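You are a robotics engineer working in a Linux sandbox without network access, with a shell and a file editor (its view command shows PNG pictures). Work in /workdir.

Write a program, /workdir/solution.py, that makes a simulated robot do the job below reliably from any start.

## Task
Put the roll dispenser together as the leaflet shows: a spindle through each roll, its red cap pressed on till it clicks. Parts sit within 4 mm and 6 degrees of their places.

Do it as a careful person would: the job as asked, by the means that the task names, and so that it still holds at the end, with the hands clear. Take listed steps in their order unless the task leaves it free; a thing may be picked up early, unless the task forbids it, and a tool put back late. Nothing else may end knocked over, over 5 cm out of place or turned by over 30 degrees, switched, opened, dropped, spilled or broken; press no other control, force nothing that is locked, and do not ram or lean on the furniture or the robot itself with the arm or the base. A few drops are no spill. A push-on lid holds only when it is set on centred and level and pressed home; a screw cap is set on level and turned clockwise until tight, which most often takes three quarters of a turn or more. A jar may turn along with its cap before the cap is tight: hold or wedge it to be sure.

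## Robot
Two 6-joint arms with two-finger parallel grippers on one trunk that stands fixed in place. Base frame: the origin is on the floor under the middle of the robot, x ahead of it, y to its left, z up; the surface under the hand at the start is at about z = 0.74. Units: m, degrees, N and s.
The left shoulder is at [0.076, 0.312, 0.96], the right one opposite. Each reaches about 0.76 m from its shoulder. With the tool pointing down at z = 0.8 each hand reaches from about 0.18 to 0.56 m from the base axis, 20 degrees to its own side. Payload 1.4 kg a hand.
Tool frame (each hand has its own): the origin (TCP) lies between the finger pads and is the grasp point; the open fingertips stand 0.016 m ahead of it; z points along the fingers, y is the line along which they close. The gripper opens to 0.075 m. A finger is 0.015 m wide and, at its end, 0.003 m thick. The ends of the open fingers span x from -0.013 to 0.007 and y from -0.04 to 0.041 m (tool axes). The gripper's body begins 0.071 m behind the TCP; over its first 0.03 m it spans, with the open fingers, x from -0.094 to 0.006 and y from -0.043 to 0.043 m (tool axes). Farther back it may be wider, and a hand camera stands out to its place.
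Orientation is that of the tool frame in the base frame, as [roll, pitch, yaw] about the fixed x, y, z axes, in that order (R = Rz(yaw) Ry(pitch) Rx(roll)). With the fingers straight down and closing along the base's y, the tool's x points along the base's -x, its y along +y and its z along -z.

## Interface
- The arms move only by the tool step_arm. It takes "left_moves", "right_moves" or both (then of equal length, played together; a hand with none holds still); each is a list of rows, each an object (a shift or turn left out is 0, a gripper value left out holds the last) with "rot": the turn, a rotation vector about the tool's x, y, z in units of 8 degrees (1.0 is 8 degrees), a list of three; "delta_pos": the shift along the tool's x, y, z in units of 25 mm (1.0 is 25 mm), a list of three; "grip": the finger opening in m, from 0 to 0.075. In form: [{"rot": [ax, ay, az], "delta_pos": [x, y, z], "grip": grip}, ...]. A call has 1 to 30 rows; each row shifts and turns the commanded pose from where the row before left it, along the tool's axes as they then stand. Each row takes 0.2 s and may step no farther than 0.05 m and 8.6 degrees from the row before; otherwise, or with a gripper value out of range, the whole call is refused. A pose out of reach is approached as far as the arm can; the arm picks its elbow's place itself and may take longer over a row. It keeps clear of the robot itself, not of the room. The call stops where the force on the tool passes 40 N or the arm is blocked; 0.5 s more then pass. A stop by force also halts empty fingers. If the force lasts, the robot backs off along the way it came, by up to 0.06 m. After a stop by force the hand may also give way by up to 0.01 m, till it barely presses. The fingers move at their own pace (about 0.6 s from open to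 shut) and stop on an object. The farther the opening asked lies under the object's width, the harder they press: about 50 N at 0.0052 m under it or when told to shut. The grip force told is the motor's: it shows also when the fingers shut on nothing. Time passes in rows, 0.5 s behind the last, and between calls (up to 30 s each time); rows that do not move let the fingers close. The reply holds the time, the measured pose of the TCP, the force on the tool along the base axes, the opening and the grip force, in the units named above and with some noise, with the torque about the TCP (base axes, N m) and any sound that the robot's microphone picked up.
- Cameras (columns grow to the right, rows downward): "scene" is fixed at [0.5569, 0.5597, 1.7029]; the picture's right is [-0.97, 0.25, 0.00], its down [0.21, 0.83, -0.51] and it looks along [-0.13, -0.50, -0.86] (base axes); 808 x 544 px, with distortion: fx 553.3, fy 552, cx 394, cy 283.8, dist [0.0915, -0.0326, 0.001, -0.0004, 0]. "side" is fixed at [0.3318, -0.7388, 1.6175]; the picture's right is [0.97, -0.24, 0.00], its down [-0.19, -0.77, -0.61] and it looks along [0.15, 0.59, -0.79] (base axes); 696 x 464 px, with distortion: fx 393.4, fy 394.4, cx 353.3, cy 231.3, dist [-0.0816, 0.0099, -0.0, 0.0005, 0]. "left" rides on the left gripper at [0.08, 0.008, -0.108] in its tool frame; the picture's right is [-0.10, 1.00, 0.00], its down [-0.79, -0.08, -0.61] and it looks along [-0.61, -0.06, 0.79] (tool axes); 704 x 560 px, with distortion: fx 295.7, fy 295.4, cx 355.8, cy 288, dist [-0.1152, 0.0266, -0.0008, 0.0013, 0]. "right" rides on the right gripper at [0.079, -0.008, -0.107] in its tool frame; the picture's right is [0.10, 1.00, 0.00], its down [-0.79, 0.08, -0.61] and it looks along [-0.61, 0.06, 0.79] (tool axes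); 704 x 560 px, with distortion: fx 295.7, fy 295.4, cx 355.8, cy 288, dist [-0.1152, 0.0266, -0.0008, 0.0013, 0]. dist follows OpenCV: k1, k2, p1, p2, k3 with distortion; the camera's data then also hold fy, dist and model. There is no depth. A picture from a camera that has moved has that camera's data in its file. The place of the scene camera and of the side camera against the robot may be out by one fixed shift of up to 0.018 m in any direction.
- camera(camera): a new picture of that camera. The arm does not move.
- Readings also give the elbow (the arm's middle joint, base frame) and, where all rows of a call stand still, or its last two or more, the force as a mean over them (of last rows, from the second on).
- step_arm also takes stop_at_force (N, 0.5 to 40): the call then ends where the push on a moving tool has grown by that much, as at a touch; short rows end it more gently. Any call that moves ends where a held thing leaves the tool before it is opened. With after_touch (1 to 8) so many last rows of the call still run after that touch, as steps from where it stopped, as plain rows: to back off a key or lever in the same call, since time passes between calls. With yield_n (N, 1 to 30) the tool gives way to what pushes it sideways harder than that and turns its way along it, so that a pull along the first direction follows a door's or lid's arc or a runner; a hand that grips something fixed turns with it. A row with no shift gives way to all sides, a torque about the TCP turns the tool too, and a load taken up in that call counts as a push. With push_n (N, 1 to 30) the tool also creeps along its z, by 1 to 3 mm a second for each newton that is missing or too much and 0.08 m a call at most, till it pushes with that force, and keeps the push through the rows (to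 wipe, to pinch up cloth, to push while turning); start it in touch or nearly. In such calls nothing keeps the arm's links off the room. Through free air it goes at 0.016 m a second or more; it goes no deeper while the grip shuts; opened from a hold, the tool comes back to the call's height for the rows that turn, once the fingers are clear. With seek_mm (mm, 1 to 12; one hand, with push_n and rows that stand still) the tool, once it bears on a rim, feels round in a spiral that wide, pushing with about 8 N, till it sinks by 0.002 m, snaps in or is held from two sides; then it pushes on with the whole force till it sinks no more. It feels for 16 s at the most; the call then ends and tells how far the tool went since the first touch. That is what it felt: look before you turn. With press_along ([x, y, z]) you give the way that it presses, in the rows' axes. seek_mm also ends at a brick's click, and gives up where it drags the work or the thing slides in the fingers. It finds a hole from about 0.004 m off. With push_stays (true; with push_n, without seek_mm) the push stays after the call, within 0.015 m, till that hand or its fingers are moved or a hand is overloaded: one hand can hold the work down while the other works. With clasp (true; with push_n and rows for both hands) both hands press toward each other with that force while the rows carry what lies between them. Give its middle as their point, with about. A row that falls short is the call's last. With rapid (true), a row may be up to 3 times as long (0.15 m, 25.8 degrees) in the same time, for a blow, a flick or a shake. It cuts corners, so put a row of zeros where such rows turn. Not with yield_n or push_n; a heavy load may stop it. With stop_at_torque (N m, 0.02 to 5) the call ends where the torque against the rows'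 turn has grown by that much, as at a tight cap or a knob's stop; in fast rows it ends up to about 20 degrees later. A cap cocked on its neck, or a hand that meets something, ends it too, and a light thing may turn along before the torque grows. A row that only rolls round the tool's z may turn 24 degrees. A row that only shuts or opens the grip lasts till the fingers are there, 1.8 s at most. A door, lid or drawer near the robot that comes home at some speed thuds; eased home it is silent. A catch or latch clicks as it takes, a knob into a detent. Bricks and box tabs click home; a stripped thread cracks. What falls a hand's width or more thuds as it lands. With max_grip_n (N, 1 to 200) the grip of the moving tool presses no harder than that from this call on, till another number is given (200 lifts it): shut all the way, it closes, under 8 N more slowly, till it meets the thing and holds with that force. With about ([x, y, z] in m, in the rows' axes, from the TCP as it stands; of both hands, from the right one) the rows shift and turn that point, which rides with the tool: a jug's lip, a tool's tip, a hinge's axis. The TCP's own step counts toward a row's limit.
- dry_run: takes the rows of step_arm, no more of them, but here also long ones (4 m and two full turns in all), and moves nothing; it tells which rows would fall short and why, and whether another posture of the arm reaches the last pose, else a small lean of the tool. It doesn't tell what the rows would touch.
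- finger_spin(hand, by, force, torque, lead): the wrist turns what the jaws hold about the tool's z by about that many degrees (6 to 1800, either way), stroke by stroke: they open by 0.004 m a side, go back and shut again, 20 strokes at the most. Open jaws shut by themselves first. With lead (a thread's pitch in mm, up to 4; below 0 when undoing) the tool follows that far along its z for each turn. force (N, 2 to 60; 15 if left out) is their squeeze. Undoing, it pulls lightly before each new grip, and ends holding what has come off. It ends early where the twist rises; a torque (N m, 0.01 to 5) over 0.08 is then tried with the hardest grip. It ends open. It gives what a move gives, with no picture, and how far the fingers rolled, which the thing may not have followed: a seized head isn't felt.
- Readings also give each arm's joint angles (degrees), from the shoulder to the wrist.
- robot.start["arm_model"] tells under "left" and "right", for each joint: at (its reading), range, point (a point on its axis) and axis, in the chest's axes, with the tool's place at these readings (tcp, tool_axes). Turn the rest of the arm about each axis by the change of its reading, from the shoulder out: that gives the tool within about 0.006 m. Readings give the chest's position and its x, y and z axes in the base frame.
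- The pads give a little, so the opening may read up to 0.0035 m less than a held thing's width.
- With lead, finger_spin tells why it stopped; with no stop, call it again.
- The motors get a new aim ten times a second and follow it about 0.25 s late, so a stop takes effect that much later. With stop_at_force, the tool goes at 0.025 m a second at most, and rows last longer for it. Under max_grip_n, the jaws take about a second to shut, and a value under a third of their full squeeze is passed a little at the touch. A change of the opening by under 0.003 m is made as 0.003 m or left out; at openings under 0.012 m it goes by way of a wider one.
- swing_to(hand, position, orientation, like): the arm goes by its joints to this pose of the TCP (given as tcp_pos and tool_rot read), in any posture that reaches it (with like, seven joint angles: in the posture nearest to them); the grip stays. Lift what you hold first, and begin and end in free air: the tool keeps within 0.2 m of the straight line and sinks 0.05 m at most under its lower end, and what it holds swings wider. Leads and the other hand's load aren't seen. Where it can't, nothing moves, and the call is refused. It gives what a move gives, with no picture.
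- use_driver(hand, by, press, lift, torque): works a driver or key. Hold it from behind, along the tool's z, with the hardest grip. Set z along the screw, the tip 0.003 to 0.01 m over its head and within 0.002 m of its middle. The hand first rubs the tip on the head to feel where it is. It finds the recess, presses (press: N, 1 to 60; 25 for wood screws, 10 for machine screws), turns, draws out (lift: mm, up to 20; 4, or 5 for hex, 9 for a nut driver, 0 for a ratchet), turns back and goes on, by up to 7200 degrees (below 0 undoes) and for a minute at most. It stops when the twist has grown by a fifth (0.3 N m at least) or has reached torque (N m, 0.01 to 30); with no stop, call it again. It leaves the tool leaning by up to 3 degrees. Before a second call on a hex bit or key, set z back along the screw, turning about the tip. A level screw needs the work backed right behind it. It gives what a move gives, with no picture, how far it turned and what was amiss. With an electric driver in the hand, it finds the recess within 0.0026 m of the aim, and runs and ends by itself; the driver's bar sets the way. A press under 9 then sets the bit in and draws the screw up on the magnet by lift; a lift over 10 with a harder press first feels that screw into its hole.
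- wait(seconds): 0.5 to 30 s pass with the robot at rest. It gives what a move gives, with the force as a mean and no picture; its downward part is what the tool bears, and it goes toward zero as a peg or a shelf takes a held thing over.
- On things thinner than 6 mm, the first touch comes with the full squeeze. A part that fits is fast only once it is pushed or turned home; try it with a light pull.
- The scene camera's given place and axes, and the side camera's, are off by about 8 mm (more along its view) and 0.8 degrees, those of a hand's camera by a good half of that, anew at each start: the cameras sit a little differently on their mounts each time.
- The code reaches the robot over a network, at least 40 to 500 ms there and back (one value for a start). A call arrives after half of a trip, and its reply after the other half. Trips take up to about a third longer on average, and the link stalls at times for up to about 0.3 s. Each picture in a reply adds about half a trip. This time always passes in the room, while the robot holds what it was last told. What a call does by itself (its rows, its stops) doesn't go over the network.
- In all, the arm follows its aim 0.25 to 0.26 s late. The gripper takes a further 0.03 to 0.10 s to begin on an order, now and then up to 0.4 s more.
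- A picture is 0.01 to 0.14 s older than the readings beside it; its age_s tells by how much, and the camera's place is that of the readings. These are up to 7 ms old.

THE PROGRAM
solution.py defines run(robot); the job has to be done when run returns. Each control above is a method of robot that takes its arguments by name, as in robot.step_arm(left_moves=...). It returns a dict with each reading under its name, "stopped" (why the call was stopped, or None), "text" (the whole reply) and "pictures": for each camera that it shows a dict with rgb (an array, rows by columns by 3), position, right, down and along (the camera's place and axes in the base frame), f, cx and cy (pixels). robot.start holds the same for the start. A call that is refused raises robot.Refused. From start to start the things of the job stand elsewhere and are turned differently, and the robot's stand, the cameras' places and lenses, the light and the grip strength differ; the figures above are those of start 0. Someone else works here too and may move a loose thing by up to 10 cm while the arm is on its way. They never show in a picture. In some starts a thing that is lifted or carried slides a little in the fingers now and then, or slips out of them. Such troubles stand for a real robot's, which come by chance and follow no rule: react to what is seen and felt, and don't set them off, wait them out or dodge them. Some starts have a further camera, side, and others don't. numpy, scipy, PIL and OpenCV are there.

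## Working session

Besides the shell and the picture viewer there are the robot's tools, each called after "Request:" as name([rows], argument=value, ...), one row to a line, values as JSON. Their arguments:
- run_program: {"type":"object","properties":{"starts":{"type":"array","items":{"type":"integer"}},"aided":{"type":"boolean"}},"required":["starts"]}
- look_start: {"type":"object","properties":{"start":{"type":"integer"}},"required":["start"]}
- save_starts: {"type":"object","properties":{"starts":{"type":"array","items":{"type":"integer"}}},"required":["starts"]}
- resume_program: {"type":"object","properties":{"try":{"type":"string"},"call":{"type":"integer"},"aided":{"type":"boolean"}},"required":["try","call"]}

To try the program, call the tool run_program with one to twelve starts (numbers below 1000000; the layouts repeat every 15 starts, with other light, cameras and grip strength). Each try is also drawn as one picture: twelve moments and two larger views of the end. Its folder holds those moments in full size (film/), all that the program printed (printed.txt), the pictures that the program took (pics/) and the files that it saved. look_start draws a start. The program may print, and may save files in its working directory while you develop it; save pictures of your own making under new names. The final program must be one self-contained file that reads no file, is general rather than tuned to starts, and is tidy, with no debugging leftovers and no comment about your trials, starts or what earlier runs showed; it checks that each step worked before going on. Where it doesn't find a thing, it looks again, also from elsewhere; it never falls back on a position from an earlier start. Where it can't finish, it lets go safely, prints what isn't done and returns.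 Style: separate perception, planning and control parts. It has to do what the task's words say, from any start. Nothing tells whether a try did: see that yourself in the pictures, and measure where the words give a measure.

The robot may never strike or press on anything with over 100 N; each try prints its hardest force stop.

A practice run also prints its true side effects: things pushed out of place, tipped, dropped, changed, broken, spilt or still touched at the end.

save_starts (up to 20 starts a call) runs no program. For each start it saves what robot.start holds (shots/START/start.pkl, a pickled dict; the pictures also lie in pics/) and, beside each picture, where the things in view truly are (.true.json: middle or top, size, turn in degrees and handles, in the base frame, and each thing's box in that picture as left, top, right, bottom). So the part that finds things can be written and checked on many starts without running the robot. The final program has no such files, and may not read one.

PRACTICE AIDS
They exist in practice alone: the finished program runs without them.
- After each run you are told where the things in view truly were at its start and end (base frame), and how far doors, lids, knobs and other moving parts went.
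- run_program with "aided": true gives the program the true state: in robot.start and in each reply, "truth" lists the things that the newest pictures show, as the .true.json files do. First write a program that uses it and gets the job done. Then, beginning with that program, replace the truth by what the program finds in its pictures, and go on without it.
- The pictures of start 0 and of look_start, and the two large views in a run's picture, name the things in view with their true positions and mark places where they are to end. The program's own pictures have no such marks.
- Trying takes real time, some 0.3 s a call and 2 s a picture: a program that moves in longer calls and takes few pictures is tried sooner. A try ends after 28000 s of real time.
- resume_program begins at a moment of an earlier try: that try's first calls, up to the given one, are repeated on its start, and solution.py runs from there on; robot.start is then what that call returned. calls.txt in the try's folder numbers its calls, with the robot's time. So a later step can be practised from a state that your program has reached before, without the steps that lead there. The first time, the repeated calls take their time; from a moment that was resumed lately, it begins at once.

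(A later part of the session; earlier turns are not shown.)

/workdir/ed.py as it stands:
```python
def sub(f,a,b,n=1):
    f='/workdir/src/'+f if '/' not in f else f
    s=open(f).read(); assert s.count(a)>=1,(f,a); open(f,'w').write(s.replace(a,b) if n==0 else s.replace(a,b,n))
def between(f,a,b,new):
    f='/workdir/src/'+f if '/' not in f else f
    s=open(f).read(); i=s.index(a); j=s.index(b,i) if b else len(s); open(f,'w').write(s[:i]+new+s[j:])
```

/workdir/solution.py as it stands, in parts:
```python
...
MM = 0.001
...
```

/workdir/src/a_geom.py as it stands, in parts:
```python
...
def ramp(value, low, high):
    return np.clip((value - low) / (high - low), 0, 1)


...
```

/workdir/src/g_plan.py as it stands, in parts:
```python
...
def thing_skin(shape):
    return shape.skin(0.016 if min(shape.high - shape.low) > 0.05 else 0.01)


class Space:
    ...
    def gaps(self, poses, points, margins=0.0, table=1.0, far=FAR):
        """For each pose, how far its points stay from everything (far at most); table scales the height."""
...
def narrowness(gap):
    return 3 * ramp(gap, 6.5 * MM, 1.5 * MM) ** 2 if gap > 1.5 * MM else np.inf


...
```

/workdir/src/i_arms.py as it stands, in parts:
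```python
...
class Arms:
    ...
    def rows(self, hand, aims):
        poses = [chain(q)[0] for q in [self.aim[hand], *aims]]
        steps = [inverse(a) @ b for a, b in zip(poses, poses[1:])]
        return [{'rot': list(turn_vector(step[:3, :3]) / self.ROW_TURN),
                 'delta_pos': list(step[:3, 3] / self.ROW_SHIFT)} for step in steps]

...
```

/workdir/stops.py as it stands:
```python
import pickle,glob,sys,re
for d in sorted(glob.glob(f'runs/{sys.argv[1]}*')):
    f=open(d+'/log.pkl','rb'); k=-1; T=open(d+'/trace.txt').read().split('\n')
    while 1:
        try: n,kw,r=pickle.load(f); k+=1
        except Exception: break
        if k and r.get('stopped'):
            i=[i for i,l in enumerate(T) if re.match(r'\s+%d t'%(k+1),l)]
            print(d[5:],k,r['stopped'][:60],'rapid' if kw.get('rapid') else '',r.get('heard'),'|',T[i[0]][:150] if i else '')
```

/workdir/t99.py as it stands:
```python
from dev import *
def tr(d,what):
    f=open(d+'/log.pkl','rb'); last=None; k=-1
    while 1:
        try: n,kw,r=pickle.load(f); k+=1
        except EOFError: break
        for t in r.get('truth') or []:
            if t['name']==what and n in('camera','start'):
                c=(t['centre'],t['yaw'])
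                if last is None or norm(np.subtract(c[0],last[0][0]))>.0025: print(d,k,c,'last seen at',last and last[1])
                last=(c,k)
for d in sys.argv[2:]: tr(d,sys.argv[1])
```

```bash
cd /workdir; (python3 t24.py 3 040_start152 040_start165 040_start175 040_start178 040_start179 040_start184 > v/t24a.txt 2>&1 &) ; python3 chk.py 040 2>&1 | cut -c1-220; python3 stops.py 040 | cut -c1-220; python3 t99.py "spindle rest" runs/040_start* | cut -c1-200
```

```text
040_start152 n 10 worst 1.8 | baki 0.1,1.8 | clin -0.4,1.1 | food -0.1,-0.7 | spin 0.5,-0.3 | spin 0.0,0.4 | spin -0.0,-0.0 | bar -1.1,0.7 | cap -0.5,0.5 | cap 0.4,-0.1 | cap -0.1,-0.3
040_start165 n 10 worst 1.7 | baki -0.7,1.1 | clin 1.4,-0.9 | food -0.6,1.1 | spin 0.4,0.9 | spin 1.1,-1.2 | spin 0.8,0.3 | bar 0.0,0.7 | cap 0.4,0.1 | cap 0.8,-0.5 | cap 0.9,0.4
040_start171 n 11 worst 540.2 | baki -0.5,0.8 | clin -1.0,0.7 | food -0.3,1.4 | spin -0.6,-0.1 | spin 0.6,0.2 | spin 0.1,0.5 | bar 449.3,299.6 z-14 yaw-15 | cap -0.3,0.5 | cap 0.1,2.0 | cap -218.2,114.2 z-22 yaw-44 | cap
040_start175 n 10 worst 1.1 | baki -0.7,-0.0 | clin -0.1,-0.0 | food -0.6,-0.0 | spin 0.3,1.0 | spin -0.1,1.0 | spin 0.4,1.0 | bar -0.3,-0.0 | cap 0.4,1.0 | cap 0.3,1.0 | cap -0.1,1.0
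040_start177 n 10 worst 595.4 | baki -303.5,59.0 z-14 yaw-18 | clin -106.1,555.4 z-14 yaw-9 | food -2.2,0.2 | spin 338.0,-78.5 z-15 | spin 338.0,-18.7 z-15 | spin 338.2,-18.0 z-15 | bar 592.5,-57.0 z-14 yaw6 | cap -234.4
040_start178 n 10 worst 1.5 | baki 0.2,-0.1 | clin -1.3,0.7 | food 0.0,0.9 | spin 0.7,0.4 | spin 0.6,0.9 | spin 0.2,1.0 | bar 0.5,0.7 | cap 0.5,0.4 | cap 0.3,1.0 | cap 0.9,0.8
040_start179 n 10 worst 2.5 | baki -1.1,-0.1 | clin -1.1,-0.2 | food -2.3,-1.0 | spin 0.0,-0.4 | spin 0.0,-0.5 | spin 0.0,-0.6 | bar 0.7,-0.0 | cap 0.0,0.2 | cap 0.0,0.4 | cap -0.2,-0.7
040_start181 n 10 worst 2.0 | baki -0.0,-0.3 | clin -0.9,-0.5 | food -1.8,-0.7 | spin 0.5,-0.7 | spin 0.1,0.1 | spin 1.3,-0.6 | bar -0.1,0.5 | cap 0.5,-0.2 | cap 0.5,-0.1 | cap 0.9,-1.0
040_start183 n 10 worst 587.4 | baki -1.6,0.8 | clin -0.9,0.3 | food -5.1,0.3 | spin 338.4,18.6 z-15 yaw-6 | spin -0.0,0.1 | spin 0.3,0.1 | bar 429.4,400.6 z-14 yaw3 | cap -227.1,53.3 z-22 yaw-38 | cap -280.5,92.6 z-22 y
040_start184 n 10 worst 2.0 | baki 2.0,0.0 | clin 0.7,-0.4 | food 0.4,-0.4 | spin -0.0,-1.0 | spin 0.3,-1.0 | spin 1.1,0.3 | bar -1.0,-0.0 | cap 0.9,0.2 | cap 0.7,-0.7 | cap 0.1,-1.1
040_start185 n 10 worst 1.8 | baki -0.8,-0.2 | clin -1.2,0.2 | food -1.7,-0.4 | spin 0.2,0.3 | spin -0.3,-0.3 | spin -0.8,-0.9 | bar -0.8,-0.5 | cap -0.0,0.0 | cap -0.5,-0.6 | cap 0.4,-0.4
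040_start188 n 10 worst 2.6 | baki -2.2,1.3 | clin -1.0,-0.8 | food -0.4,1.5 | spin -0.2,0.3 | spin 0.7,0.4 | spin 0.3,-0.2 | bar -0.1,1.1 | cap 0.5,0.4 | cap 0.1,-0.1 | cap 0.1,0.3
040_start171 496 stopped in row 2 (right hand): the force on the tool passed   snap |   497 t739 push_on>press>exert L n2 at[280 335 782] F[0 4 2] w26.7 lead[0 0 0 0 0 0] push0 on frame [-125.3  -45.8   35.3] [57.3 -0.3 
040_start175 418 stopped in row 3 (left hand): the force on the tool passed i  None |   419 t620 method>fit_bar>line L n3 at[261 342 794] F[0 0 0] w19.0 lead[0 0 0 0 0 0] push0 on frame [ 90.2 -94.2  44.1] [-89.8 -94.1  
040_start177 59 stopped in row 5 (left hand): the held thing left the tool;   None |   60 t101 fetch>lift>line L n5 at[680 288 826] F[1 0 1] w0.0 lead[0 0 0 0 0 0] push0   
040_start178 38 stopped in row 3 (left hand): the force on the tool passed i  None |   39 t103 slide_frame>settle>line L n3 at[434 -18 782] F[ 1 -2  0] w16.9 lead[0 0 0 0 0 0] push0   
040_start181 59 stopped in row 12 (left hand): the held thing left the tool;  None |   60 t107 line_up>go>travel L n24 at[327 353 849] F[0 0 0] w0.0 lead[0 0 0 0 0 0] push0   
040_start184 380 stopped in row 2 (right hand): the force on the tool passed   None |   381 t665 method>fit_bar>line R n4 at[ 264 -209  792] F[-3 -2 17] w19.2 lead[0 0 0 0 0 0] push0 on frame [-90.6 -88.6  39.2] [ 89.4 -
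040_start184 384 stopped in row 2 (right hand): the force on the tool passed   None |   385 t672 empty_hand>set_down_here>line R n2 at[ 264 -209  792] F[-2 -1 18] w19.2 lead[0 0 0 0 0 0] push0   
040_start188 25 stopped in row 11 (left hand): the held thing left the tool;  None |   26 t75 lay_down>go>travel L n22 at[326 152 847] F[0 0 0] w0.0 lead[0 0 0 0 0 0] push0   
runs/040_start152 0 ([0.496, -0.301, 0.752], -99.0) last seen at None
runs/040_start165 0 ([0.473, -0.298, 0.752], -87.0) last seen at None
runs/040_start165 147 ([0.425, -0.223, 0.752], -105.0) last seen at 128
runs/040_start171 0 ([0.459, -0.106, 0.752], -82.0) last seen at None
runs/040_start175 0 ([0.391, 0.001, 0.752], -105.0) last seen at None
runs/040_start177 0 ([0.501, -0.251, 0.752], -73.0) last seen at None
runs/040_start178 0 ([0.441, -0.244, 0.752], -64.0) last seen at None
runs/040_start178 45 ([0.464, -0.253, 0.752], -75.0) last seen at 31
runs/040_start179 0 ([0.456, -0.495, 0.752], -60.0) last seen at None
runs/040_start181 0 ([0.344, -0.031, 0.752], -58.0) last seen at None
runs/040_start183 0 ([0.496, -0.196, 0.752], -88.0) last seen at None
runs/040_start184 0 ([0.501, -0.517, 0.752], -94.0) last seen at None
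runs/040_start185 0 ([0.41, -0.531, 0.752], -114.0) last seen at None
runs/040_start188 0 ([0.44, -0.055, 0.752], -121.0) last seen at None
```

```bash
cd /workdir; cat src/h_work.py
```

```text
# ======================================================================================
# Planning: how each part is held, and where it goes
# ======================================================================================
SPINDLE_STOP, SPINDLE_HOME, SPINDLE_START, CAP_HOME, CAP_START = 0.002, 0.004, 0.258, -0.127, -0.152
BAR_SEAT = pose((0, PEG_ROW, PLATE_TOP + 0.011))
ABOVE = 0.05
# How far the fingers open where a part sits among the others on the frame.
ROLL_RELEASE, END_RELEASE, BAR_RELEASE = 0.053, 0.042, 0.026
Hold = namedtuple('Hold', 'width opening force')
HOLDS = {'frame': Hold(0.008, 0.03, 200), 'bar': Hold(0.02, 0.036, 200),
         **dict.fromkeys(ROLLS, Hold(0.044, 0.058, 20)), **dict.fromkeys(SPINDLES + CAPS, Hold(0.027, 0.044, 200))}


def end_grasps(side, table):
    """Grasps of a knob or cap in which the fingers point toward the frame but stay off its wall."""
    poses = [grasp_pose(side * along * MM, side * pitch * DEG, flip, 0.006) for along, pitch, flip, _ in table]
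    return Grasps(np.array(poses), np.array(table)[:, 3])


def wall_grasps():
    """The frame is drawn by the tooth of a wall that is nearest to its middle."""
    grasps = grasps_of([0], range(-30, 31, 10), 0.0)
    teeth = [pose((side * 0.109, -0.008, 0.04), turn(EZ * np.pi / 2)) for side in (1, -1)]
    return Grasps(np.vstack([tooth @ grasps.poses for tooth in teeth]), np.tile(grasps.costs, 2))


KNOB_GRASPS = end_grasps(1, [(125.5, 25, 0, 0), (130, 33, 1, 0.3), (124.5, 16, 0, 0.2), (128, 40, 1, 0.6),
                             (124, 6, 0, 0.5), (124.5, -5, 0, 0.9), (126.5, 33, 0, 1)])
CAP_GRASPS = end_grasps(-1, [(2, 33, 1, 0), (6, 33, 0, 0.3), (1.5, 22, 1, 0.3), (4, 40, 0, 0.6),
                             (1.5, 10, 1, 0.7), (1.5, -2, 1, 1.2), (2.5, 42, 1, 1.3)])
# The hands and grasps that fit a part, and the wider choice of grasps that serves to shift it.
FITTING = {'frame': (HANDS, wall_grasps()), 'bar': (HANDS, grasps_of((-25, 0, 25), range(-27, 28, 9), 0.012)),
           **dict.fromkeys(ROLLS, (HANDS, grasps_of(range(-30, 31, 15), range(-36, 37, 9), 0.008))),
           **dict.fromkeys(SPINDLES, (['right'], KNOB_GRASPS)), **dict.fromkeys(CAPS, (['left'], CAP_GRASPS))}
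SHIFTING = {'bar': grasps_of(range(-80, 81, 20), range(-45, 46, 9), 0.009, 40),
            **dict.fromkeys(ROLLS, grasps_of(range(-80, 81, 20), range(-45, 46, 9), 0.008)),
            **dict.fromkeys(SPINDLES, grasps_of([123], range(-36, 37, 9), 0.006, 200)),
            **dict.fromkeys(CAPS, grasps_of([0], range(-45, 46, 9), 0.006))}
# A cap on end and the bar on its side are set down aslant, so that they topple as the fingers open. The bar is
# held by its very top and pressed onto its edge, for it would roll back over a fingertip that is in between.
Tipping = namedtuple('Tipping', 'grasps tilt opening press')
CAP_TIPPING = Tipping(grasps_of([0], (-60, -55, -50, 50, 55, 60), 0.006), EY * 27 * DEG, 0.036, 0.002)
TIPPING = {'bar': Tipping(grasps_of((-25, 0, 25), range(-27, 28, 9), 0.017), EX * 61 * DEG, 0.026, 0.008),
           **dict.fromkeys(CAPS, CAP_TIPPING)}


def spindle_pose(cradle, x, knob_up, tip_up):
    """A spindle's pose in the frame's own axes, with its two ends so much above a cradle's axis."""
    slope = (knob_up - tip_up) / (KNOB_FACE + SPINDLE_HALF)
    return on_axis(cradle, x, tip_up + slope * SPINDLE_HALF) @ spun(EY * -slope)


def with_tip_moved(spindle, shift):
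    """A spindle's pose, swung about its knob."""
    knob = apply(spindle, EX * KNOB_FACE)
    return pose(knob) @ spun(np.cross(shift, EX) / (KNOB_FACE + SPINDLE_HALF)) @ pose(-knob) @ spindle


def is_upset(belief, name):
    """Whether a cap stands on end, or the bar lies on its side."""
    return name in TIPPING and belief.parent[name] is None and abs(belief.pose(name)[2, int(name == 'bar')]) > 0.75


def pick_station(belief, name):
    """Where a thing lies now; the bar can be taken a little askew, as the jaws then square it."""
    most_lean = 0 if name == 'frame' else 18 if name == 'bar' else 180 if is_upset(belief, name) else 42
    cramped = name in ROLLS and (belief.parent[name] == 'frame' or name in belief.fallen)
    opening = ROLL_RELEASE if cramped else HOLDS[name].opening
    lifts = (0,) if most_lean == 0 else (0, 3, 6, 9) if name in ROLLS else (0, 3, 6) if name == 'bar' else (0, 2, 4)
    return round_station([[levelled(belief.pose(name))]], [0], opening, (), most_lean, lifts)


def seat_station(belief, name, seat):
    """A roll or the bar is lowered onto its seat in the frame, either way round, unless it is upset."""
    places = [belief.pose('frame') @ seat @ way_round for way_round in BOTH_WAYS]
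    opening, most_lean = (BAR_RELEASE, 0) if name == 'bar' else (ROLL_RELEASE, 42)
    costs = np.full(2, np.inf if is_upset(belief, name) else 0)
    return round_station([[T, shifted(T, EZ * ABOVE)] for T in places], costs, opening, (name,), most_lean)


# A spindle's way, from home back to where it sets out: its x, and how far its tip rides above the axis.
# The tip enters the near slot high, sinks to its bottom to meet the roll's core, and rises for the far slot.
LANE_STOPS = np.array([(4, 0.5), (13, 4), (22, 5.5), (41, 5.5), (110, 3), (170, 1), (213, -1),
                       (227, -2), (239, -2.5), (239, 8.5), (258, 8.5)]) * MM
Lane = namedtuple('Lane', 'home past_far_slot in_far_slot before_far_slot deep midway '
                          'entered at_core sunk in_slot start raised')


def lane_station(belief, name, cradle):
    """The poses of that way, followed by some in between; the knob rides high where it has to."""
    frame, rows, costs = belief.pose('frame'), [], []
    space = Space(belief, 'right', (name, 'frame', *ROLLS))
    for rise in (0, 1, 2):
        knob_ups = np.interp(LANE_STOPS[:, 0], (0.01, 0.04, 0.16), (0.001, 0.002 + 0.002 * rise, 0.002 + 0.007 * rise))
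        row = [frame @ spindle_pose(cradle, x, knob_up, tip_up) for (x, tip_up), knob_up in zip(LANE_STOPS, knob_ups)]
        between = [T for pair in zip(row, row[1:]) for T in line_of_poses(*pair, 0.016)[:-1]]
        rows.append([*row, shifted(row[-1], EZ * 0.035), *between])
        costs.append(0.3 * rise + narrowness(space.gaps(rows[-1], thing_skin(belief.shapes[name])).min()))
    return round_station(rows, costs, END_RELEASE, (name,), 30)


def cap_station(belief, name, cradle):
    stops = (CAP_HOME, 0), (CAP_START, 0), (CAP_START, 0.03)
    places = [belief.pose('frame') @ on_axis(cradle, x, up) for x, up in stops]
    return round_station([places], [0], END_RELEASE, (name, belief.seated(SPINDLES, cradle)), 30)


def plan_hook(belief, name):
    """A hand, and the two poses between which its shut fingers draw a thing nearer."""
    T, (half, radius, _) = levelled(belief.pose(name)), belief.shapes[name].high / MM
    if T[:2, 1] @ (T[:2, 3] - shoulder('left' if T[1, 3] > 0 else 'right')[:2]) < 0:
        T = T @ HALF_TURN
    alongs = (-70, 0, 70) if half > 70 else [0]
    table = lattice(alongs, radius + np.arange(8, 33, 4), (-6, -2, 2, 5), range(20, 56, 5), (0, 15, 165, 180, 195, 345))
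    poses = [pose(np.array([x, y, z]) * MM) @ pose(R=turn(EX * lean * DEG) @ turn(EZ * spin * DEG) @ TOOL_DOWN)
             @ pose(EZ * -0.016) for x, y, z, lean, spin in table]
    clear = Space(belief, 'right').hand_gaps(T @ poses, 0.0, far=0.008) > 2 * MM
    grasps = Grasps(np.array(poses)[clear], (table[:, 1] / 20 + table[:, 2] / 4 + table[:, 3] / 30)[clear])
    row = [T @ pose(EY * -way) for way in (0, 0.04, 0.075)]
    choice = choose_grasp(belief, HANDS, grasps, [Station(np.array([row]), np.zeros(1), 0.0, (name,))])
    return choice and (choice.hand, row[0] @ choice.grasp, row[-1] @ choice.grasp)


# ======================================================================================
# Planning: room to work in
# ======================================================================================
# Areas in the frame's own axes (middle, half size): under the frame, at the spindles' way in,
# along all of their lane, and where the caps are pressed on.
FOOTPRINT = (0.0, 0.0), (0.113, 0.104)
GATE = (0.143, 0.016), (0.03, 0.088)
LANE = (0.265, 0.016), (0.152, 0.088)
CAP_SIDE = (-0.185, 0.016), (0.075, 0.088)
LEANS = (-22, -11, 0, 11, 22)
Slide = namedtuple('Slide', 'cost way in_the_way')


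def outside(areas, sites, points):
    """How far points stay outside the areas of a frame at one site or at many."""
    local = (points[..., :2] - sites[..., None, :2, 3]) @ sites[..., :2, :2]
    return np.min([(np.abs(local - middle) - half).max(-1) for middle, half in areas], 0)


def inside_table(belief, points):
    low, high = belief.table_top
    return np.minimum(points[..., :2] - low, high - points[..., :2]).min(-1)


def ground_plan(belief, names):
    skins = [apply(belief.pose(name), thing_skin(belief.shapes[name])) for name in names]
    points = np.vstack([*skins, np.zeros((1, 3))])
    points = points[points[:, 2] < TABLE + 0.12]
    return points[np.unique(np.round(points[:, :2] / 0.012), axis=0, return_index=True)[1]]


def lying_about(belief, names):
    return [name for name in names if belief.knows(name) and belief.parent[name] is None]


def fixtures(belief):
    """What stays where it is: the leaflet, the rest and the spindles on it."""
    return lying_about(belief, ('leaflet', 'rest')) + belief.children('rest')


def frame_gaps(belief, sites, names):
    """How far the things stay from a frame at each of the sites."""
    return outside([FOOTPRINT], sites, ground_plan(belief, names)).min(-1)


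def edge_gaps(belief, sites):
    """How far its corners stay inside the table's edge and in front of the robot's platform."""
    corners = lattice((-1, 1), (-1, 1), [0]) * (*FOOTPRINT[1], 0)
    corners = np.swapaxes(sites[..., :3, :3] @ corners.T + sites[..., :3, 3:], -1, -2)
    return np.minimum(inside_table(belief, corners) + 0.025, corners[..., 0] - 0.165).min(-1)


def in_lanes(belief, sites, name):
    """Whether a thing lies where the spindles or the caps come in."""
    return (outside([LANE, CAP_SIDE], sites, ground_plan(belief, [name])).min(-1) < 0.015) & (name not in ROLLS)


def loose_things(belief):
    return lying_about(belief, (*ROLLS, *SPINDLES, *CAPS, 'bar'))


def rooms_along(belief, hands, rows, grasps, leans=LEANS):
    """The joints' least room along rows of poses, for each hand and grasp, at the lean that suits it best."""
    tools = np.array([[spun(EX * lean * DEG) @ grasp for grasp in grasps] for lean in leans])
    slant = 18 * DEG * (1 + tools[:, :, 2, 2])
    return np.concatenate([(belief.joints_for(hand, rows[..., None, None, :, :] @ tools)[1].min(-3) - slant).max(-2)
                           for hand in hands], -1)


def fitting_rooms(belief, name, sites):
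    """The same for fitting a part: by site of the frame, by cradle that it may go to, and by hand and grasp."""
    if name in SPINDLES + CAPS:
        stops = [(x, 0.01) for x in ((CAP_HOME, CAP_START) if name in CAPS else (SPINDLE_HOME, 0.09, 0.18))]
        stops += [(SPINDLE_START + 0.01, 0.04)] * (name in SPINDLES)
        rows = [[on_axis(cradle, x, up) for x, up in stops] for cradle in (0, 2)]
    else:
        seat = BAR_SEAT if name == 'bar' else on_axis(ROLLS.index(name))
        rows = [[seat, shifted(seat, EZ * HOVER)]]
    hands, grasps = FITTING[name]
    leans = LEANS if name in SPINDLES + CAPS else [0]
    return rooms_along(belief, hands, sites[:, None, None] @ rows, usual_grasps(grasps), leans)


def work_costs(belief, sites):
    """How near to their limits the joints come at each site of the frame, and how many parts need two grasps."""
    rooms, costs = [], np.zeros(len(sites))
    for names in (SPINDLES, CAPS, ['bar'], ROLLS[:1]):
        hands, grasps = FITTING[names[0]]
        fits = fitting_rooms(belief, names[0], sites)
        rooms.append(fits.max(2).min(1))
        for name in filter(belief.knows, names):
            picks = rooms_along(belief, hands, belief.pose(name)[None], usual_grasps(grasps))
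            costs += 0.8 * ramp(np.minimum(fits, picks).max(2), 7 * DEG, 0).mean(1)
    room = np.min(rooms, 0)
    return np.where(room > DEG, costs + 4 * ramp(room, 14 * DEG, DEG) ** 2, np.inf)


def site_costs(belief, sites):
    """What speaks against doing the job at each site: the table's edge, fixtures, and the arms' reach."""
    fixed = ground_plan(belief, fixtures(belief))
    gap, gate, lane = (outside(areas, sites, fixed).min(1) for areas in ([FOOTPRINT], [GATE, CAP_SIDE], [LANE]))
    gap = np.minimum(gap, edge_gaps(belief, sites))
    costs = 3 * ramp(gap, 0.045, 0.015) ** 2 + 3 * ramp(gate, 0.05, 0.0) ** 2 + ramp(lane, 0.025, 0.0)
    costs[(gap < 0.015) | (gate < 0)] = np.inf
    for batch in np.array_split(np.flatnonzero(np.isfinite(costs)), 10):
        costs[batch] += work_costs(belief, sites[batch])
    return costs + 0.3 * sum(in_lanes(belief, sites, name) for name in loose_things(belief))


def plan_slide(belief, site):
    """The best way to slide the frame to a site, round a corner if need be, and what has to be shifted first."""
    start = belief.pose('frame')
    short = wrap(heading(site) - heading(start))
    angles = [short] + [short - np.copysign(2 * np.pi, short)] * bool(abs(short) > 120 * DEG)
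    table = lattice(*[np.arange(-3, 4) * 0.035] * 2, (0.05, 0.5, 0.95), angles)
    corners = np.c_[(start[:2, 3] + site[:2, 3]) / 2 + table[:, :2], table[:, 2] * table[:, 3]]
    ends = np.c_[np.tile(site[:2, 3], (len(table), 1)), table[:, 3]]
    states = np.concatenate([np.linspace(np.r_[start[:2, 3], 0], corners, 11), np.linspace(corners, ends, 11)[1:]])
    ways = flat_pose(states[..., 0], states[..., 1], TABLE, heading(start) + states[..., 2])

    def judged(gaps, least):
        return (gaps < min(gaps[0, 0] - 3 * MM, least)).any(0), 2 * (ramp(gaps, 0.035, 0.01) ** 2).mean(0)
    blocked, costs = judged(np.minimum(frame_gaps(belief, ways, fixtures(belief)), edge_gaps(belief, ways)), 0.014)
    costs += np.where(blocked, np.inf, 1.5 * norm(np.diff(states, axis=0) * (1, 1, 0.1), axis=2).sum(0))
    hits = {}
    for name in loose_things(belief):
        hits[name], tight = judged(frame_gaps(belief, ways, [name]), 0.02)
        costs += np.where(hits[name], 0.7, tight)
    best = np.argmin(costs)
    return Slide(costs[best], ways[:, best], [name for name in hits if hits[name][best]])


def slide_station(slide):
    """All of a slide or, where no one grasp can follow it that far, its first part."""
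    rows = [slide.way[np.linspace(last, 0, 21).round().astype(int)] for last in (20, 15, 11, 7)]
    costs = np.array([0, 3, 3.5, 4]) + (0 if np.isfinite(slide.cost) else np.inf)
    return Station(np.array(rows), costs, HOLDS['frame'].opening, ('frame', *slide.in_the_way))


def choose_site(belief):
    """Where the frame had best stand, so that one hand can work at each of its ends."""
    now = belief.pose('frame')
    x, y, yaw = lattice(range(320, 531, 15), range(-260, 381, 20), range(-120, -59, 6)).T
    sites = np.vstack([[now], flat_pose(x * MM, y * MM, TABLE, yaw * DEG)])
    costs = site_costs(belief, sites)
    guesses = costs + 1.5 * norm(sites[:, :2, 3] - now[:2, 3], axis=1)
    guesses += 0.7 * sum(frame_gaps(belief, sites, [name]) < 0.02 for name in loose_things(belief))
    tried, best = [], (costs[0] - 0.4, now)
    for k in np.argsort(guesses):
        if guesses[k] >= best[0] or len(tried) > 15:
            break
        if all(norm(sites[k, :2, 3] - place) > 0.025 for place in tried):
            tried.append(sites[k, :2, 3])
            slide = plan_slide(belief, sites[k])
            stations = [pick_station(belief, 'frame')._replace(skip=slide.in_the_way), slide_station(slide)]
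            if costs[k] + slide.cost < best[0] and choose_grasp(belief, *FITTING['frame'], stations):
                best = costs[k] + slide.cost, sites[k]
    return best[1]


def free_spots(belief, name, sites):
    """Poses of a thing on the table that are clear of the work at the frame's sites, and their room."""
    shape = belief.shapes[name]
    x, y, yaw = lattice(range(250, 581, 30), range(-600, 601, 30), range(0, 360, 30)).T
    spots = flat_pose(x * MM, y * MM, 0, yaw * DEG) @ stance(name)
    axis = spots[:, None, :3, 3] + spots[:, None, :3, 0] * np.linspace(shape.low[0], shape.high[0], 9)[:, None]
    others = [other for other in belief.known() if other != name and belief.parent[other] not in HANDS]
    taken = cKDTree(ground_plan(belief, others)[:, :2])
    gaps = [taken.query(axis[..., :2])[0], inside_table(belief, axis) - 0.01, axis[..., 0] - 0.18]
    gaps += [outside([FOOTPRINT], site, axis) - 0.015 for site in sites]
    for area, parts in ((LANE, SPINDLES), (GATE, CAPS), (CAP_SIDE, CAPS)):
        if name not in ROLLS and any(belief.parent.get(part) != 'frame' for part in parts):
            gaps.append(outside([area], sites[-1], axis))
    gap = np.min(gaps, (0, 2)) - shape.high[1]
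    return spots[gap > 0.024], gap[gap > 0.024]


def spot_station(belief, name, sites, targets=()):
    """The best free spots to which a thing can be brought, and from which it can go on to the frame.

    The frame is to stand at the last of the sites; the targets, where known, are the thing's stations there.
    """
    def linked(hands, grasps, elsewhere):
        rooms = [rooms_along(belief, hands, spots[:, None], backed(grasps, way), [0]) for way in (0, HOVER)]
        return np.min(rooms, 0) - 5 * np.maximum(min(elsewhere.max(), 7 * DEG) - elsewhere, 0)
    now, (spots, gap) = belief.pose(name), free_spots(belief, name, sites)
    if belief.parent[name] in HANDS:
        there = linked([belief.parent[name]], upright_grasp(belief.local[name])[None], np.zeros(1))
    else:
        grasps = usual_grasps(SHIFTING[name])
        there = linked(HANDS, grasps, rooms_along(belief, HANDS, levelled(now)[None], grasps))
    hands, grasps = FITTING[name][0], usual_grasps(FITTING[name][1])
    fits = fitting_rooms(belief, name, sites[-1][None])[0].min(0)
    if targets:
        choices = [choose_grasp(belief, [hand], one_grasp(grasp), targets) for hand in hands for grasp in grasps]
        fits = np.array([(8 - choice.cost if choice else -20) * DEG for choice in choices])
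    onward = linked(hands, grasps, fits)
    way = norm(spots[:, :2, 3] - now[:2, 3], axis=1)
    costs = 2 * ramp(gap, 0.06, 0.024) ** 2 + 1.5 * way + 3 * (way < 0.06) * (spots[:, :3, 0] @ now[:3, 0] > 0.9)
    costs += 2 * ramp(onward.max(1), 14 * DEG, 0) ** 2 + 10 * ramp(onward.max(1), 2 * DEG, -30 * DEG)
    order = np.argsort(costs + 12 * ramp(there.max(1), 6 * DEG, -10 * DEG))
    yaws = np.arctan2(spots[order, 1, 0], spots[order, 0, 0]).round(2)
    best = order[sorted({*range(16), *(k for yaw in set(yaws) for k in np.flatnonzero(yaws == yaw)[:2])})]
    costs = [costs[k] + onward_cost(belief, name, spots[k], targets) for k in best]
    rows = [[spots[k], shifted(spots[k], EZ * ABOVE)] for k in best]
    lifts = (0, 4, 8, 14, 22) if belief.parent[name] in HANDS else (0,)
    return round_station(rows, costs, HOLDS[name].opening, (name,), 0 if name == 'bar' else 18, lifts)


def onward_cost(belief, name, spot, targets):
    """What it would cost to take a thing up at a spot for fitting."""
    before = belief.snapshot()
    belief.put(name, None, spot, lying(3, 2))
    choice = choose_grasp(belief, *FITTING[name], [pick_station(belief, name), *targets])
    belief.restore(before)
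    return choice.cost if choice else 10


def tipping_station(belief, name):
    """Free spots at which an upset thing is set down on an edge."""
    _, tilt, opening, _ = TIPPING[name]
    spots, gaps = free_spots(belief, name, [belief.pose('frame')])
    costs = 2 * ramp(gaps, 0.07, 0.024) ** 2 + 3 * norm(spots[:, :2, 3] - belief.pose(name)[:2, 3], axis=1)
    places = np.concatenate([shifted(spots, EZ * 0.006) @ spun(way * tilt) for way in (1, -1)])
    return Station(np.stack([places, shifted(places, EZ * ABOVE)], 1), np.tile(costs, 2), opening, (name,))
```

```bash
cd /workdir; cat t100.py; awk '($1+0>=100 && $1+0<=150) || /====|TROUBLE/' runs/040_start165/trace.txt | sed -n '/fit_spindle/,/^ *15[0-9]/p' | cut -c1-200 | head -64; python3 t100.py 040_start165 128 128 146
```

```text
# hand clearance to the rest along logged calls: t100.py run pre a b
from dev import *
d=glob.glob(f'runs/{sys.argv[1]}*')[0]; L=load_log(d+'/log.pkl'); B,E=load_state(f'{d}/pre{sys.argv[2]}.pkl')
pts,way,mar=hand_skin(); np.set_printoptions(precision=1,suppress=True)
R=B.pose('rest'); print('rest',R[:3,3]/MM,heading(R)/DEG, 'grasp',inverse(B.local[B.load('right')])[:3,3]/MM)
for c in range(int(sys.argv[3]),int(sys.argv[4])+1):
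    n,kw,r=L[c]
    if n=='camera': continue
    B.set_reading('right',read_pose(r,'right')); T=B.pose('right'); p=pts+0.027*way; w=apply(T,p)
    dist=B.shapes['rest'].distance(apply(inverse(R),w)); k=np.argmin(dist[:-1]); lo=np.argmin(w[:-1,2])
    low_back=np.argmin(np.where(p[:-1,2]<-0.04,w[:-1,2],9))
    print(c,'tcp',T[:3,3]/MM,'z',T[:3,2].round(2),'x',T[:3,0].round(2),'gap %.1f'%(dist[k]/MM),p[k]/MM,'lowest %.1f'%(w[lo,2]/MM),p[lo]/MM,'low back %.1f'%(w[low_back,2]/MM),p[low_back]/MM,'wrist z %.0f'%(w[-1,2]/MM))
==== fit_spindle() after call 112 t199
  113 t203 approach>go>travel R n12 at[ 414 -466  825] F[-3  2  0] w43.7 lead[0 0 0 0 0 0] push0   
114 LOOK right by confirm 0.3s rest:-3,3,1/1 bar:-1,3,0/1 s1:-3,3,1/1 s2:-3,3,0/1 s3:-2,5,-2/0
  115 t205 close_in>descend>line R n3 at[ 420 -449  795] F[-2  1  1] w43.7 lead[0 0 0 0 0 0] push0   
  116 t206 close_in>descend>line R n3 at[ 418 -437  767] F[0 0 0] w43.7 lead[0 0 0 0 0 0] push0   
  117 t208 take>close_in>grip R n1 at[ 418 -436  766] F[ 1 -2  1] w27.0 lead[0 0 0 0 0 0] push0   
  118 t209 fetch>lift>line R n5 at[ 419 -438  822] F[ 2 -3 -2] w27.0 lead[0 0 0 1 0 0] push0   
  119 t211 watch_tip>go>travel L n8 at[396  90 933] F[-1  1 -1] w74.7 lead[ 0  0  0  0 -1  0] push0   
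  120 t213 line_up>go>travel R n4 at[ 399 -326  819] F[ 2 -2 -2] w27.0 lead[0 0 0 0 1 0] push0 on frame [126.8 -47.8  78.1] [370.8 -46.8  72.6]  
121 LOOK left by line_up 1.0s frame:-7,3,0/0 rest:-3,3,1/0 green:-7,3,0/1 white:-7,3,0/1 brown:-7,2,0/0 bar:-2,2,0/1 s1:-4,1,0/9 s2:-3,3,0/0 s3:-2,4,-2/0 c2:-9,6,0/1
  122 t214 settle_load>settle>line R n1 at[ 403 -324  820] F[-1  1 -1] w27.0 lead[0 0 0 0 1 0] push0 on frame [124.8 -42.3  79.4] [368.8 -43.3  73.8]  
  123 t215 settle_load>settle>line R n1 at[ 402 -324  819] F[-1  1  0] w27.0 lead[0 0 0 0 1 0] push0 on frame [125.6 -42.6  79. ] [369.5 -43.6  73. ]  
  124 t216 settle_load>settle>line R n1 at[ 402 -324  818] F[-2  1  0] w27.0 lead[0 0 0 1 1 0] push0 on frame [125.  -44.8  78.2] [368.9 -43.6  72.2]  
  125 t218 watch_tip>go>travel L n4 at[323  42 987] F[0 0 0] w74.7 lead[0 0 0 0 0 0] push0   
126 RETAKE left 0.9s
128 LOOK left by line_up 3.1s frame:-7,3,0/0 rest:-3,3,1/0 green:-7,3,0/1 white:-7,2,0/0 brown:-7,2,0/0 bar:-1,2,0/1 s1:-4,4,3/19 s2:-3,3,0/0 s3:-2,4,-2/0 c1:-9,5,0/1 c2:-9,6,0/1 c3:-9,4,0/-1
  129 t225 settle_load>settle>line R n1 at[ 402 -325  817] F[1 1 1] w27.0 lead[0 0 0 1 1 0] push0 on frame [123.8 -44.   81.2] [367.6 -44.4  73. ]  
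  130 t226 settle_load>settle>line R n1 at[ 402 -325  817] F[-1  1 -1] w27.0 lead[0 0 0 0 0 0] push0 on frame [124.2 -43.9  81. ] [368.1 -44.1  73.2]  
  131 t226 settle_load>settle>line R n1 at[ 402 -326  817] F[ 1 -1 -1] w27.0 lead[0 0 0 1 0 0] push0 on frame [125.3 -43.7  78.9] [369.2 -44.   72.8]  
  132 t228 enter>slide>line R n4 at[ 402 -326  782] F[0 1 1] w27.0 lead[ 0  1 -1  1  0  0] push0 on frame [125.1 -44.5  43.4] [369.  -44.4  37.7]  
  133 t229 enter>slide>line R n4 at[ 398 -310  779] F[ 4 -2 -2] w27.0 lead[0 0 0 1 1 0] push0 on frame [108.  -44.8  40.1] [352.  -44.4  34.9]  
  134 t230 enter>slide>line R n2 at[ 397 -305  783] F[ 1 -3 -2] w27.0 lead[0 0 0 0 0 0] push0 on frame [102.8 -44.7  37.8] [346.8 -44.   38.6]  
  135 t231 enter>slide>line R n2 at[ 394 -296  783] F[ 2 -2 -1] w27.0 lead[0 0 0 0 0 0] push0 on frame [ 94.2 -44.   36.6] [338.2 -44.8  38.6]  
  136 t232 enter>slide>line R n3 at[ 392 -282  783] F[ 2 -2 -2] w27.0 lead[ 0  0  0 -1  0  0] push0 on frame [ 79.9 -44.2  35.9] [323.9 -43.8  38.4]  
  137 t234 <genexpr>>slide>line R n4 at[ 382 -242  782] F[ 2 -1 -1] w27.0 lead[0 0 0 0 0 0] push0 on frame [ 38.1 -44.   34.3] [282.1 -44.3  37.2]  
  138 t236 <genexpr>>slide>line R n6 at[ 369 -182  780] F[2 0 0] w27.0 lead[0 0 0 0 0 0] push0 on frame [-22.3 -44.   34.6] [221.7 -42.4  36. ]  
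  139 t237 <genexpr>>slide>line R n6 at[ 351 -117  781] F[ 2  0 -2] w27.0 lead[0 0 0 1 1 0] push0 on frame [-90.6 -42.2  38.7] [153.4 -44.4  36.5]  
  140 t238 settle_load>settle>line R n1 at[ 351 -115  780] F[ 1 -2 -1] w27.0 lead[ 0  0 -1  1  1  0] push0 on frame [-92.  -43.4  39.1] [152.  -44.4  36.4]  
  141 t239 settle_load>settle>line R n1 at[ 352 -116  781] F[-2  0  0] w27.0 lead[ 0  0 -1  1  1  0] push0 on frame [-91.6 -43.7  40.2] [152.4 -44.1  37.1]  
  142 t240 push_home>slide>line R n4 at[348 -96 781] F[-2  0 -1] w27.0 lead[0 0 0 0 1 0] push0 on frame [-111.4  -44.    40.6] [132.6 -43.4  37.2]  
  143 t241 push_home>slide>line R n2 at[345 -87 780] F[ 2  0 -1] w27.0 lead[0 0 0 0 1 0] push0 on frame [-120.7  -44.    39.7] [123.3 -43.8  36.4]  
  144 t242 push_home>slide>line R n3 at[342 -76 781] F[ 2 -4 -1] w27.0 lead[0 0 0 0 1 0] push0 on frame [-132.   -44.3   37.9] [112.  -44.4  36.7]  
  145 t244 leave>let_go>grip R n1 at[341 -75 781] F[ 0  1 -2] w41.8 lead[0 0 0 0 1 0] push0   
  146 t245 let_go>back_off>line R n4 at[ 347 -102  836] F[-1  1 -1] w41.8 lead[ 0 -1  0  0  0  0] push0   
147 LOOK right by confirm 0.8s frame:-7,4,0/0 green:-7,4,0/0 white:-7,3,0/0 brown:-6,4,0/0 s1:-6,3,0/0
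==== fit_spindle() after call 147 t245
  148 t249 approach>go>travel R n11 at[ 480 -449  829] F[-4  2  0] w44.8 lead[0 0 0 0 0 0] push0   
149 RETAKE right 0.5s
==== adjust('green roll', 0) after call 206 t338
==== fit_spindle() after call 218 t357
==== adjust('white roll', 1) after call 266 t431
==== fit_cap() after call 280 t451
==== fit_cap() after call 316 t496
==== fit_cap() after call 346 t530
==== fit_bar() after call 379 t567
TROUBLE Trouble('the guide bar does not go onto its pegs') ['attempt', 'method', 'fit_bar']
==== fit_bar() after call 476 t698
==== inspect() after call 501 t730
rest [ 470.1 -294.8  740.7] -86.5346848512623 grasp [127.2  -0.1   5.2]
129 tcp [ 401.  -325.1  816.5] z [-0.1  0.5 -0.9] x [-0.2  0.9  0.5] gap 36.2 [-18.   16.1   2.4] lowest 799.5 [ -6.  -16.2  16. ] low back 818.2 [-92.  -37.5 -50. ] wrist z 944
130 tcp [ 401.5 -325.4  816.7] z [-0.1  0.5 -0.9] x [-0.2  0.9  0.5] gap 35.9 [-18.   16.1   2.4] lowest 799.7 [ -6.  -16.2  16. ] low back 818.6 [-92.  -37.5 -50. ] wrist z 944
131 tcp [ 401.9 -326.5  816.5] z [-0.1  0.4 -0.9] x [-0.2  0.9  0.5] gap 35.7 [-18.   16.1   2.4] lowest 799.5 [ -6.  -16.2  16. ] low back 819.1 [-92.  -37.5 -50. ] wrist z 945
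132 tcp [ 401.5 -326.4  781.5] z [-0.1  0.4 -0.9] x [-0.2  0.9  0.5] gap 13.1 [-35.1  13.5 -16.4] lowest 764.4 [ -6.  -16.2  16. ] low back 784.1 [-92.  -37.5 -50. ] wrist z 910
133 tcp [ 397.7 -309.8  778.8] z [-0.1  0.4 -0.9] x [-0.2  0.9  0.5] gap 16.0 [-6.  16.2 16. ] lowest 761.6 [-6.  16.2 16. ] low back 781.5 [-92.   37.5 -50. ] wrist z 907
134 tcp [ 396.9 -304.6  782.9] z [-0.1  0.4 -0.9] x [-0.2  0.9  0.4] gap 20.2 [ -6.  -16.2  16. ] lowest 765.9 [ -6.  -16.2  16. ] low back 788.5 [-92.  -37.5 -50. ] wrist z 914
135 tcp [ 394.  -296.3  783.1] z [-0.1  0.4 -0.9] x [-0.2  0.9  0.4] gap 20.4 [-6.  16.2 16. ] lowest 766.1 [-6.  16.2 16. ] low back 789.3 [-92.   37.5 -50. ] wrist z 915
136 tcp [ 391.7 -282.2  782.9] z [-0.1  0.4 -0.9] x [-0.2  0.9  0.4] gap 20.2 [ -6.  -16.2  16. ] lowest 765.8 [ -6.  -16.2  16. ] low back 789.2 [-92.  -37.5 -50. ] wrist z 915
137 tcp [ 381.5 -241.7  781.7] z [-0.1  0.4 -0.9] x [-0.2  0.9  0.4] gap 4.4 [ 6.  16.2 16. ] lowest 764.7 [ -6.  -16.2  16. ] low back 788.2 [-92.  -37.5 -50. ] wrist z 914
138 tcp [ 369.3 -182.5  780.3] z [-0.1  0.4 -0.9] x [-0.2  0.9  0.4] gap 11.0 [-28.   16.3  -9. ] lowest 763.1 [ -6.  -16.2  16. ] low back 785.7 [-92.  -37.5 -50. ] wrist z 912
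139 tcp [ 351.3 -116.7  780.5] z [-0.1  0.4 -0.9] x [-0.2  0.9  0.4] gap 18.3 [-92.   37.5 -50. ] lowest 763.4 [-6.  16.2 16. ] low back 784.7 [-92.   37.5 -50. ] wrist z 910
140 tcp [ 351.  -115.3  780.4] z [-0.1  0.4 -0.9] x [-0.2  0.9  0.4] gap 18.1 [-92.   37.5 -50. ] lowest 763.3 [ -6.  -16.2  16. ] low back 784.5 [-92.  -37.5 -50. ] wrist z 910
141 tcp [ 351.5 -115.6  781.1] z [-0.1  0.4 -0.9] x [-0.2  0.9  0.4] gap 17.9 [-92.   37.5 -50. ] lowest 764.1 [ -6.  -16.2  16. ] low back 785.0 [-92.  -37.5 -50. ] wrist z 911
142 tcp [347.6 -96.2 781.1] z [-0.1  0.4 -0.9] x [-0.2  0.9  0.4] gap 20.9 [-92.   13.5 -50. ] lowest 764.1 [-6.  16.2 16. ] low back 784.8 [-92.   37.5 -50. ] wrist z 910
143 tcp [345.1 -87.2 780.2] z [-0.1  0.4 -0.9] x [-0.2  0.9  0.4] gap 28.3 [-92.   13.5 -50. ] lowest 763.2 [-6.  16.2 16. ] low back 784.0 [-92.   37.5 -50. ] wrist z 910
144 tcp [341.7 -76.4 780.7] z [-0.1  0.4 -0.9] x [-0.2  0.9  0.4] gap 35.0 [-94.  45. -72.] lowest 763.6 [ -6.  -16.2  16. ] low back 785.3 [-92.  -37.5 -50. ] wrist z 911
145 tcp [340.4 -74.9 781.1] z [-0.1  0.4 -0.9] x [-0.2  0.9  0.4] gap 35.5 [-94.  45. -72.] lowest 764.0 [ -6.  -16.2  16. ] low back 785.6 [-92.  -37.5 -50. ] wrist z 911
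146 tcp [ 347.3 -102.2  836.4] z [-0.1  0.4 -0.9] x [-0.2  0.9  0.4] gap 65.2 [-92.   37.5 -50. ] lowest 819.4 [-6.  16.2 16. ] low back 840.9 [-92.   37.5 -50. ] wrist z 967
```

```bash
cd /workdir; python3 - <<'E'
from ed import *
sub('h_work.py','''        costs.append(0.3 * rise + narrowness(space.gaps(rows[-1], thing_skin(belief.shapes[name])).min()))
''','''        gap = space.gaps(rows[-1], thing_skin(belief.shapes[name])).min()
        costs.append(0.3 * rise + narrowness(gap) + 1.5 * ramp(gap, 14 * MM, 4 * MM))
''')
E
sed -n '/==== place_frame/,/seat_roll/p' runs/040_start178/trace.txt | cut -c1-220 | head -50; cat v/t24a.txt | grep -v Deprec | cut -c1-150 | tail -50
```

```text
==== place_frame() after call 16 t35
==== place_frame() after call 16 t35
  17 t52 approach>go>travel L n13 at[577 155 838] F[2 1 0] w30.4 lead[0 0 0 0 0 0] push0   
18 LOOK left by confirm 0.8s frame:31,-1,0/180 white:-1,2,0/0 brown:-2,1,0/0
  19 t55 close_in>descend>line L n3 at[595 156 806] F[-4  1  1] w30.4 lead[ 0  0  0 -1  0  0] push0   
  20 t56 close_in>descend>line L n3 at[611 154 780] F[-4  2  0] w30.4 lead[ 0  0  0 -1  0  0] push0   
  21 t57 take>close_in>grip L n1 at[611 154 780] F[-5  2  1] w7.8 lead[ 0  0  1 -1  0  0] push0   
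  22 t59 place_frame>slide_frame>exert L n2 at[615 153 786] F[-4  2 -8] w7.8 lead[0 0 1 0 0 1] push8   
  23 t66 place_frame>slide_frame>line L n29 at[355 143 783] F[ 1 -2 -9] w7.8 lead[0 0 1 2 0 2] push8   
  24 t67 slide_frame>settle>line L n1 at[352 145 783] F[-2  0 -9] w7.8 lead[0 0 1 2 0 2] push8   
  25 t68 place_frame>slide_frame>exert L n2 at[349 145 781] F[ 3 -2 -2] w7.8 lead[0 0 0 2 0 1] push0   
  26 t69 place_frame>slide_frame>line L n1 at[349 145 780] F[-3  2 -1] w7.8 lead[0 0 0 0 0 0] push0   
  27 t70 slide_frame>let_go>grip L n1 at[349 145 780] F[ 0  0 -1] w29.9 lead[0 0 0 0 0 0] push0   
  28 t72 let_go>back_off>line L n5 at[319 129 836] F[ 2 -2 -1] w29.9 lead[0 0 0 0 0 0] push0   
29 LOOK left by confirm 0.9s frame:26,15,0/-180 green:-3,2,0/1 white:-1,3,0/0 brown:-2,2,0/0 c1:-2,4,0/1 c2:-3,3,0/-2 c3:-2,2,-1/-3
==== place_frame() after call 29 t72
  30 t80 approach>go>travel L n24 at[347 143 846] F[-2  1  0] w29.9 lead[0 0 0 0 0 0] push0   
31 LOOK left by confirm 0.5s frame:26,16,0/-179 rest:-1,-1,0/0 green:-3,2,0/0 s1:-1,-3,1/0 s2:0,-2,1/0
  32 t83 close_in>descend>line L n3 at[346 143 811] F[0 0 1] w29.9 lead[0 0 0 0 0 0] push0   
  33 t84 close_in>descend>line L n3 at[346 144 780] F[0 1 0] w29.9 lead[ 0  0  0 -1  0  0] push0   
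  34 t85 take>close_in>grip L n1 at[346 143 779] F[0 0 3] w7.8 lead[0 0 0 0 0 0] push0   
  35 t87 place_frame>slide_frame>exert L n2 at[349 143 782] F[ 1  0 -6] w7.8 lead[ 0  0  1 -1  0  0] push8   
  37 t100 place_frame>slide_frame>line L n55 at[416 -27 790] F[-5 -7  3] w22.9 lead[1 2 0 5 2 6] push8   
  39 t103 slide_frame>settle>line L n3 at[434 -18 782] F[ 1 -2  0] w16.9 lead[0 0 0 0 0 0] push0   
TROUBLE Trouble('a move was stopped in row 3 (left hand): the force on the tool passed its limit at 40 N (the readings are from after the stop); the commanded pose is now the measured one') ['attempt', 'method', 'place_f
  40 t104 attempt>empty_hand>exert R n1 at[ 271 -418  971] F[-1  0  0] w74.9 lead[0 0 0 0 0 0] push0   
  41 t105 attempt>empty_hand>exert L n1 at[434 -18 782] F[ 2 -2 -2] w16.9 lead[0 0 0 0 0 0] push0   
  42 t106 empty_hand>let_go>grip L n1 at[425 -14 783] F[-4  3  0] w42.1 lead[ 0  0  0 -3  1 -4] push0   
  43 t108 let_go>back_off>line L n5 at[414 -10 847] F[ 1  0 -1] w42.1 lead[ 0 -1  2 -4  1 -4] push0   
  44 t111 park>retire>travel L n14 at[235 408 985] F[1 1 1] w42.1 lead[ 0  5 -2 -6 -2 -5] push0   
45 LOOK scene by take_stock 3.6s frame:-2,1,0/0 rest:-1,0,0/1 green:-3,2,0/0 white:-1,3,0/0 brown:-2,2,0/0 bar:1,-2,0/0 c1:-3,4,0/1 c2:-3,3,0/-2 c3:-2,2,-1/-2
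46 LOOK side by take_stock 0.6s frame:-2,1,0/0 rest:-1,-1,0/0 green:-3,2,0/0 white:-1,3,0/0 brown:-2,2,0/0 bar:1,-3,0/0 s1:0,-3,1/0 s2:1,-3,1/-180 s3:-1,-5,-3/22 c1:-3,4,0/1 c2:-3,3,0/-2 c3:-2,2,-1/-3
==== place_frame() after call 46 t111
  47 t121 approach>go>travel L n16 at[456 -29 840] F[-4  3 -1] w29.9 lead[ 1  0 -1  0  0  0] push0   
48 RETAKE left 0.7s
50 LOOK left by confirm 4.3s frame:-2,1,0/0 rest:-1,-1,0/0 white:-1,3,0/0 bar:1,-2,0/0 s2:1,-4,1/-180
  51 t132 close_in>descend>line L n3 at[472 -29 808] F[-3  3  0] w29.9 lead[ 1  0 -1  0  0  0] push0   
  52 t133 close_in>descend>line L n3 at[483 -34 781] F[-4  3  0] w29.9 lead[ 1  1 -1  0  0  0] push0   
  53 t134 take>close_in>grip L n1 at[484 -33 781] F[-4  3  0] w7.8 lead[ 1  1 -1  0  0  0] push0   
  54 t136 place_frame>slide_frame>exert L n2 at[486 -34 785] F[ 2 -2 -9] w7.8 lead[ 1  1 -1  0  0  0] push8   
  56 t146 place_frame>slide_frame>line L n42 at[304 124 785] F[-3  3 -5] w7.8 lead[ 1  1 -1  1 -1 -3] push8   
  57 t147 slide_frame>settle>line L n1 at[304 125 784] F[-1  3 -4] w7.8 lead[ 0  1  0  1 -2 -4] push8   
  58 t148 slide_frame>settle>line L n1 at[302 123 784] F[ 1  2 -7] w7.8 lead[ 1  1  0  1 -3 -4] push8   
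  59 t149 place_frame>slide_frame>exert L n2 at[300 125 782] F[2 4 4] w7.8 lead[ 0  0  0  0 -3 -3] push0   
  60 t150 place_frame>slide_frame>line L n1 at[301 125 782] F[6 1 5] w7.8 lead[ 0  1 -1  1 -1 -1] push0   
  61 t152 slide_frame>let_go>grip L n1 at[301 125 782] F[ 2  0 -1] w29.9 lead[ 0  1 -1  1 -1 -1] push0   
  62 t153 let_go>back_off>line L n5 at[309 140 842] F[ 0 -1  0] w29.9 lead[ 1  0 -1  0  0  0] push0   
63 RETAKE left 0.6s
65 LOOK left by confirm 0.4s frame:-4,-1,0/1 rest:-2,-1,0/0 s1:-5,7,0/1 s2:-1,-3,2/-180
==== place_frame() after call 65 t157
  B,E=load_state(f'{d}/pre{k}.pkl'); wanted=pickle.load(open(f'{d}/pre{k}.pkl','rb'))[-1]; before={x:B.pose(x) for x in B.known()}
```

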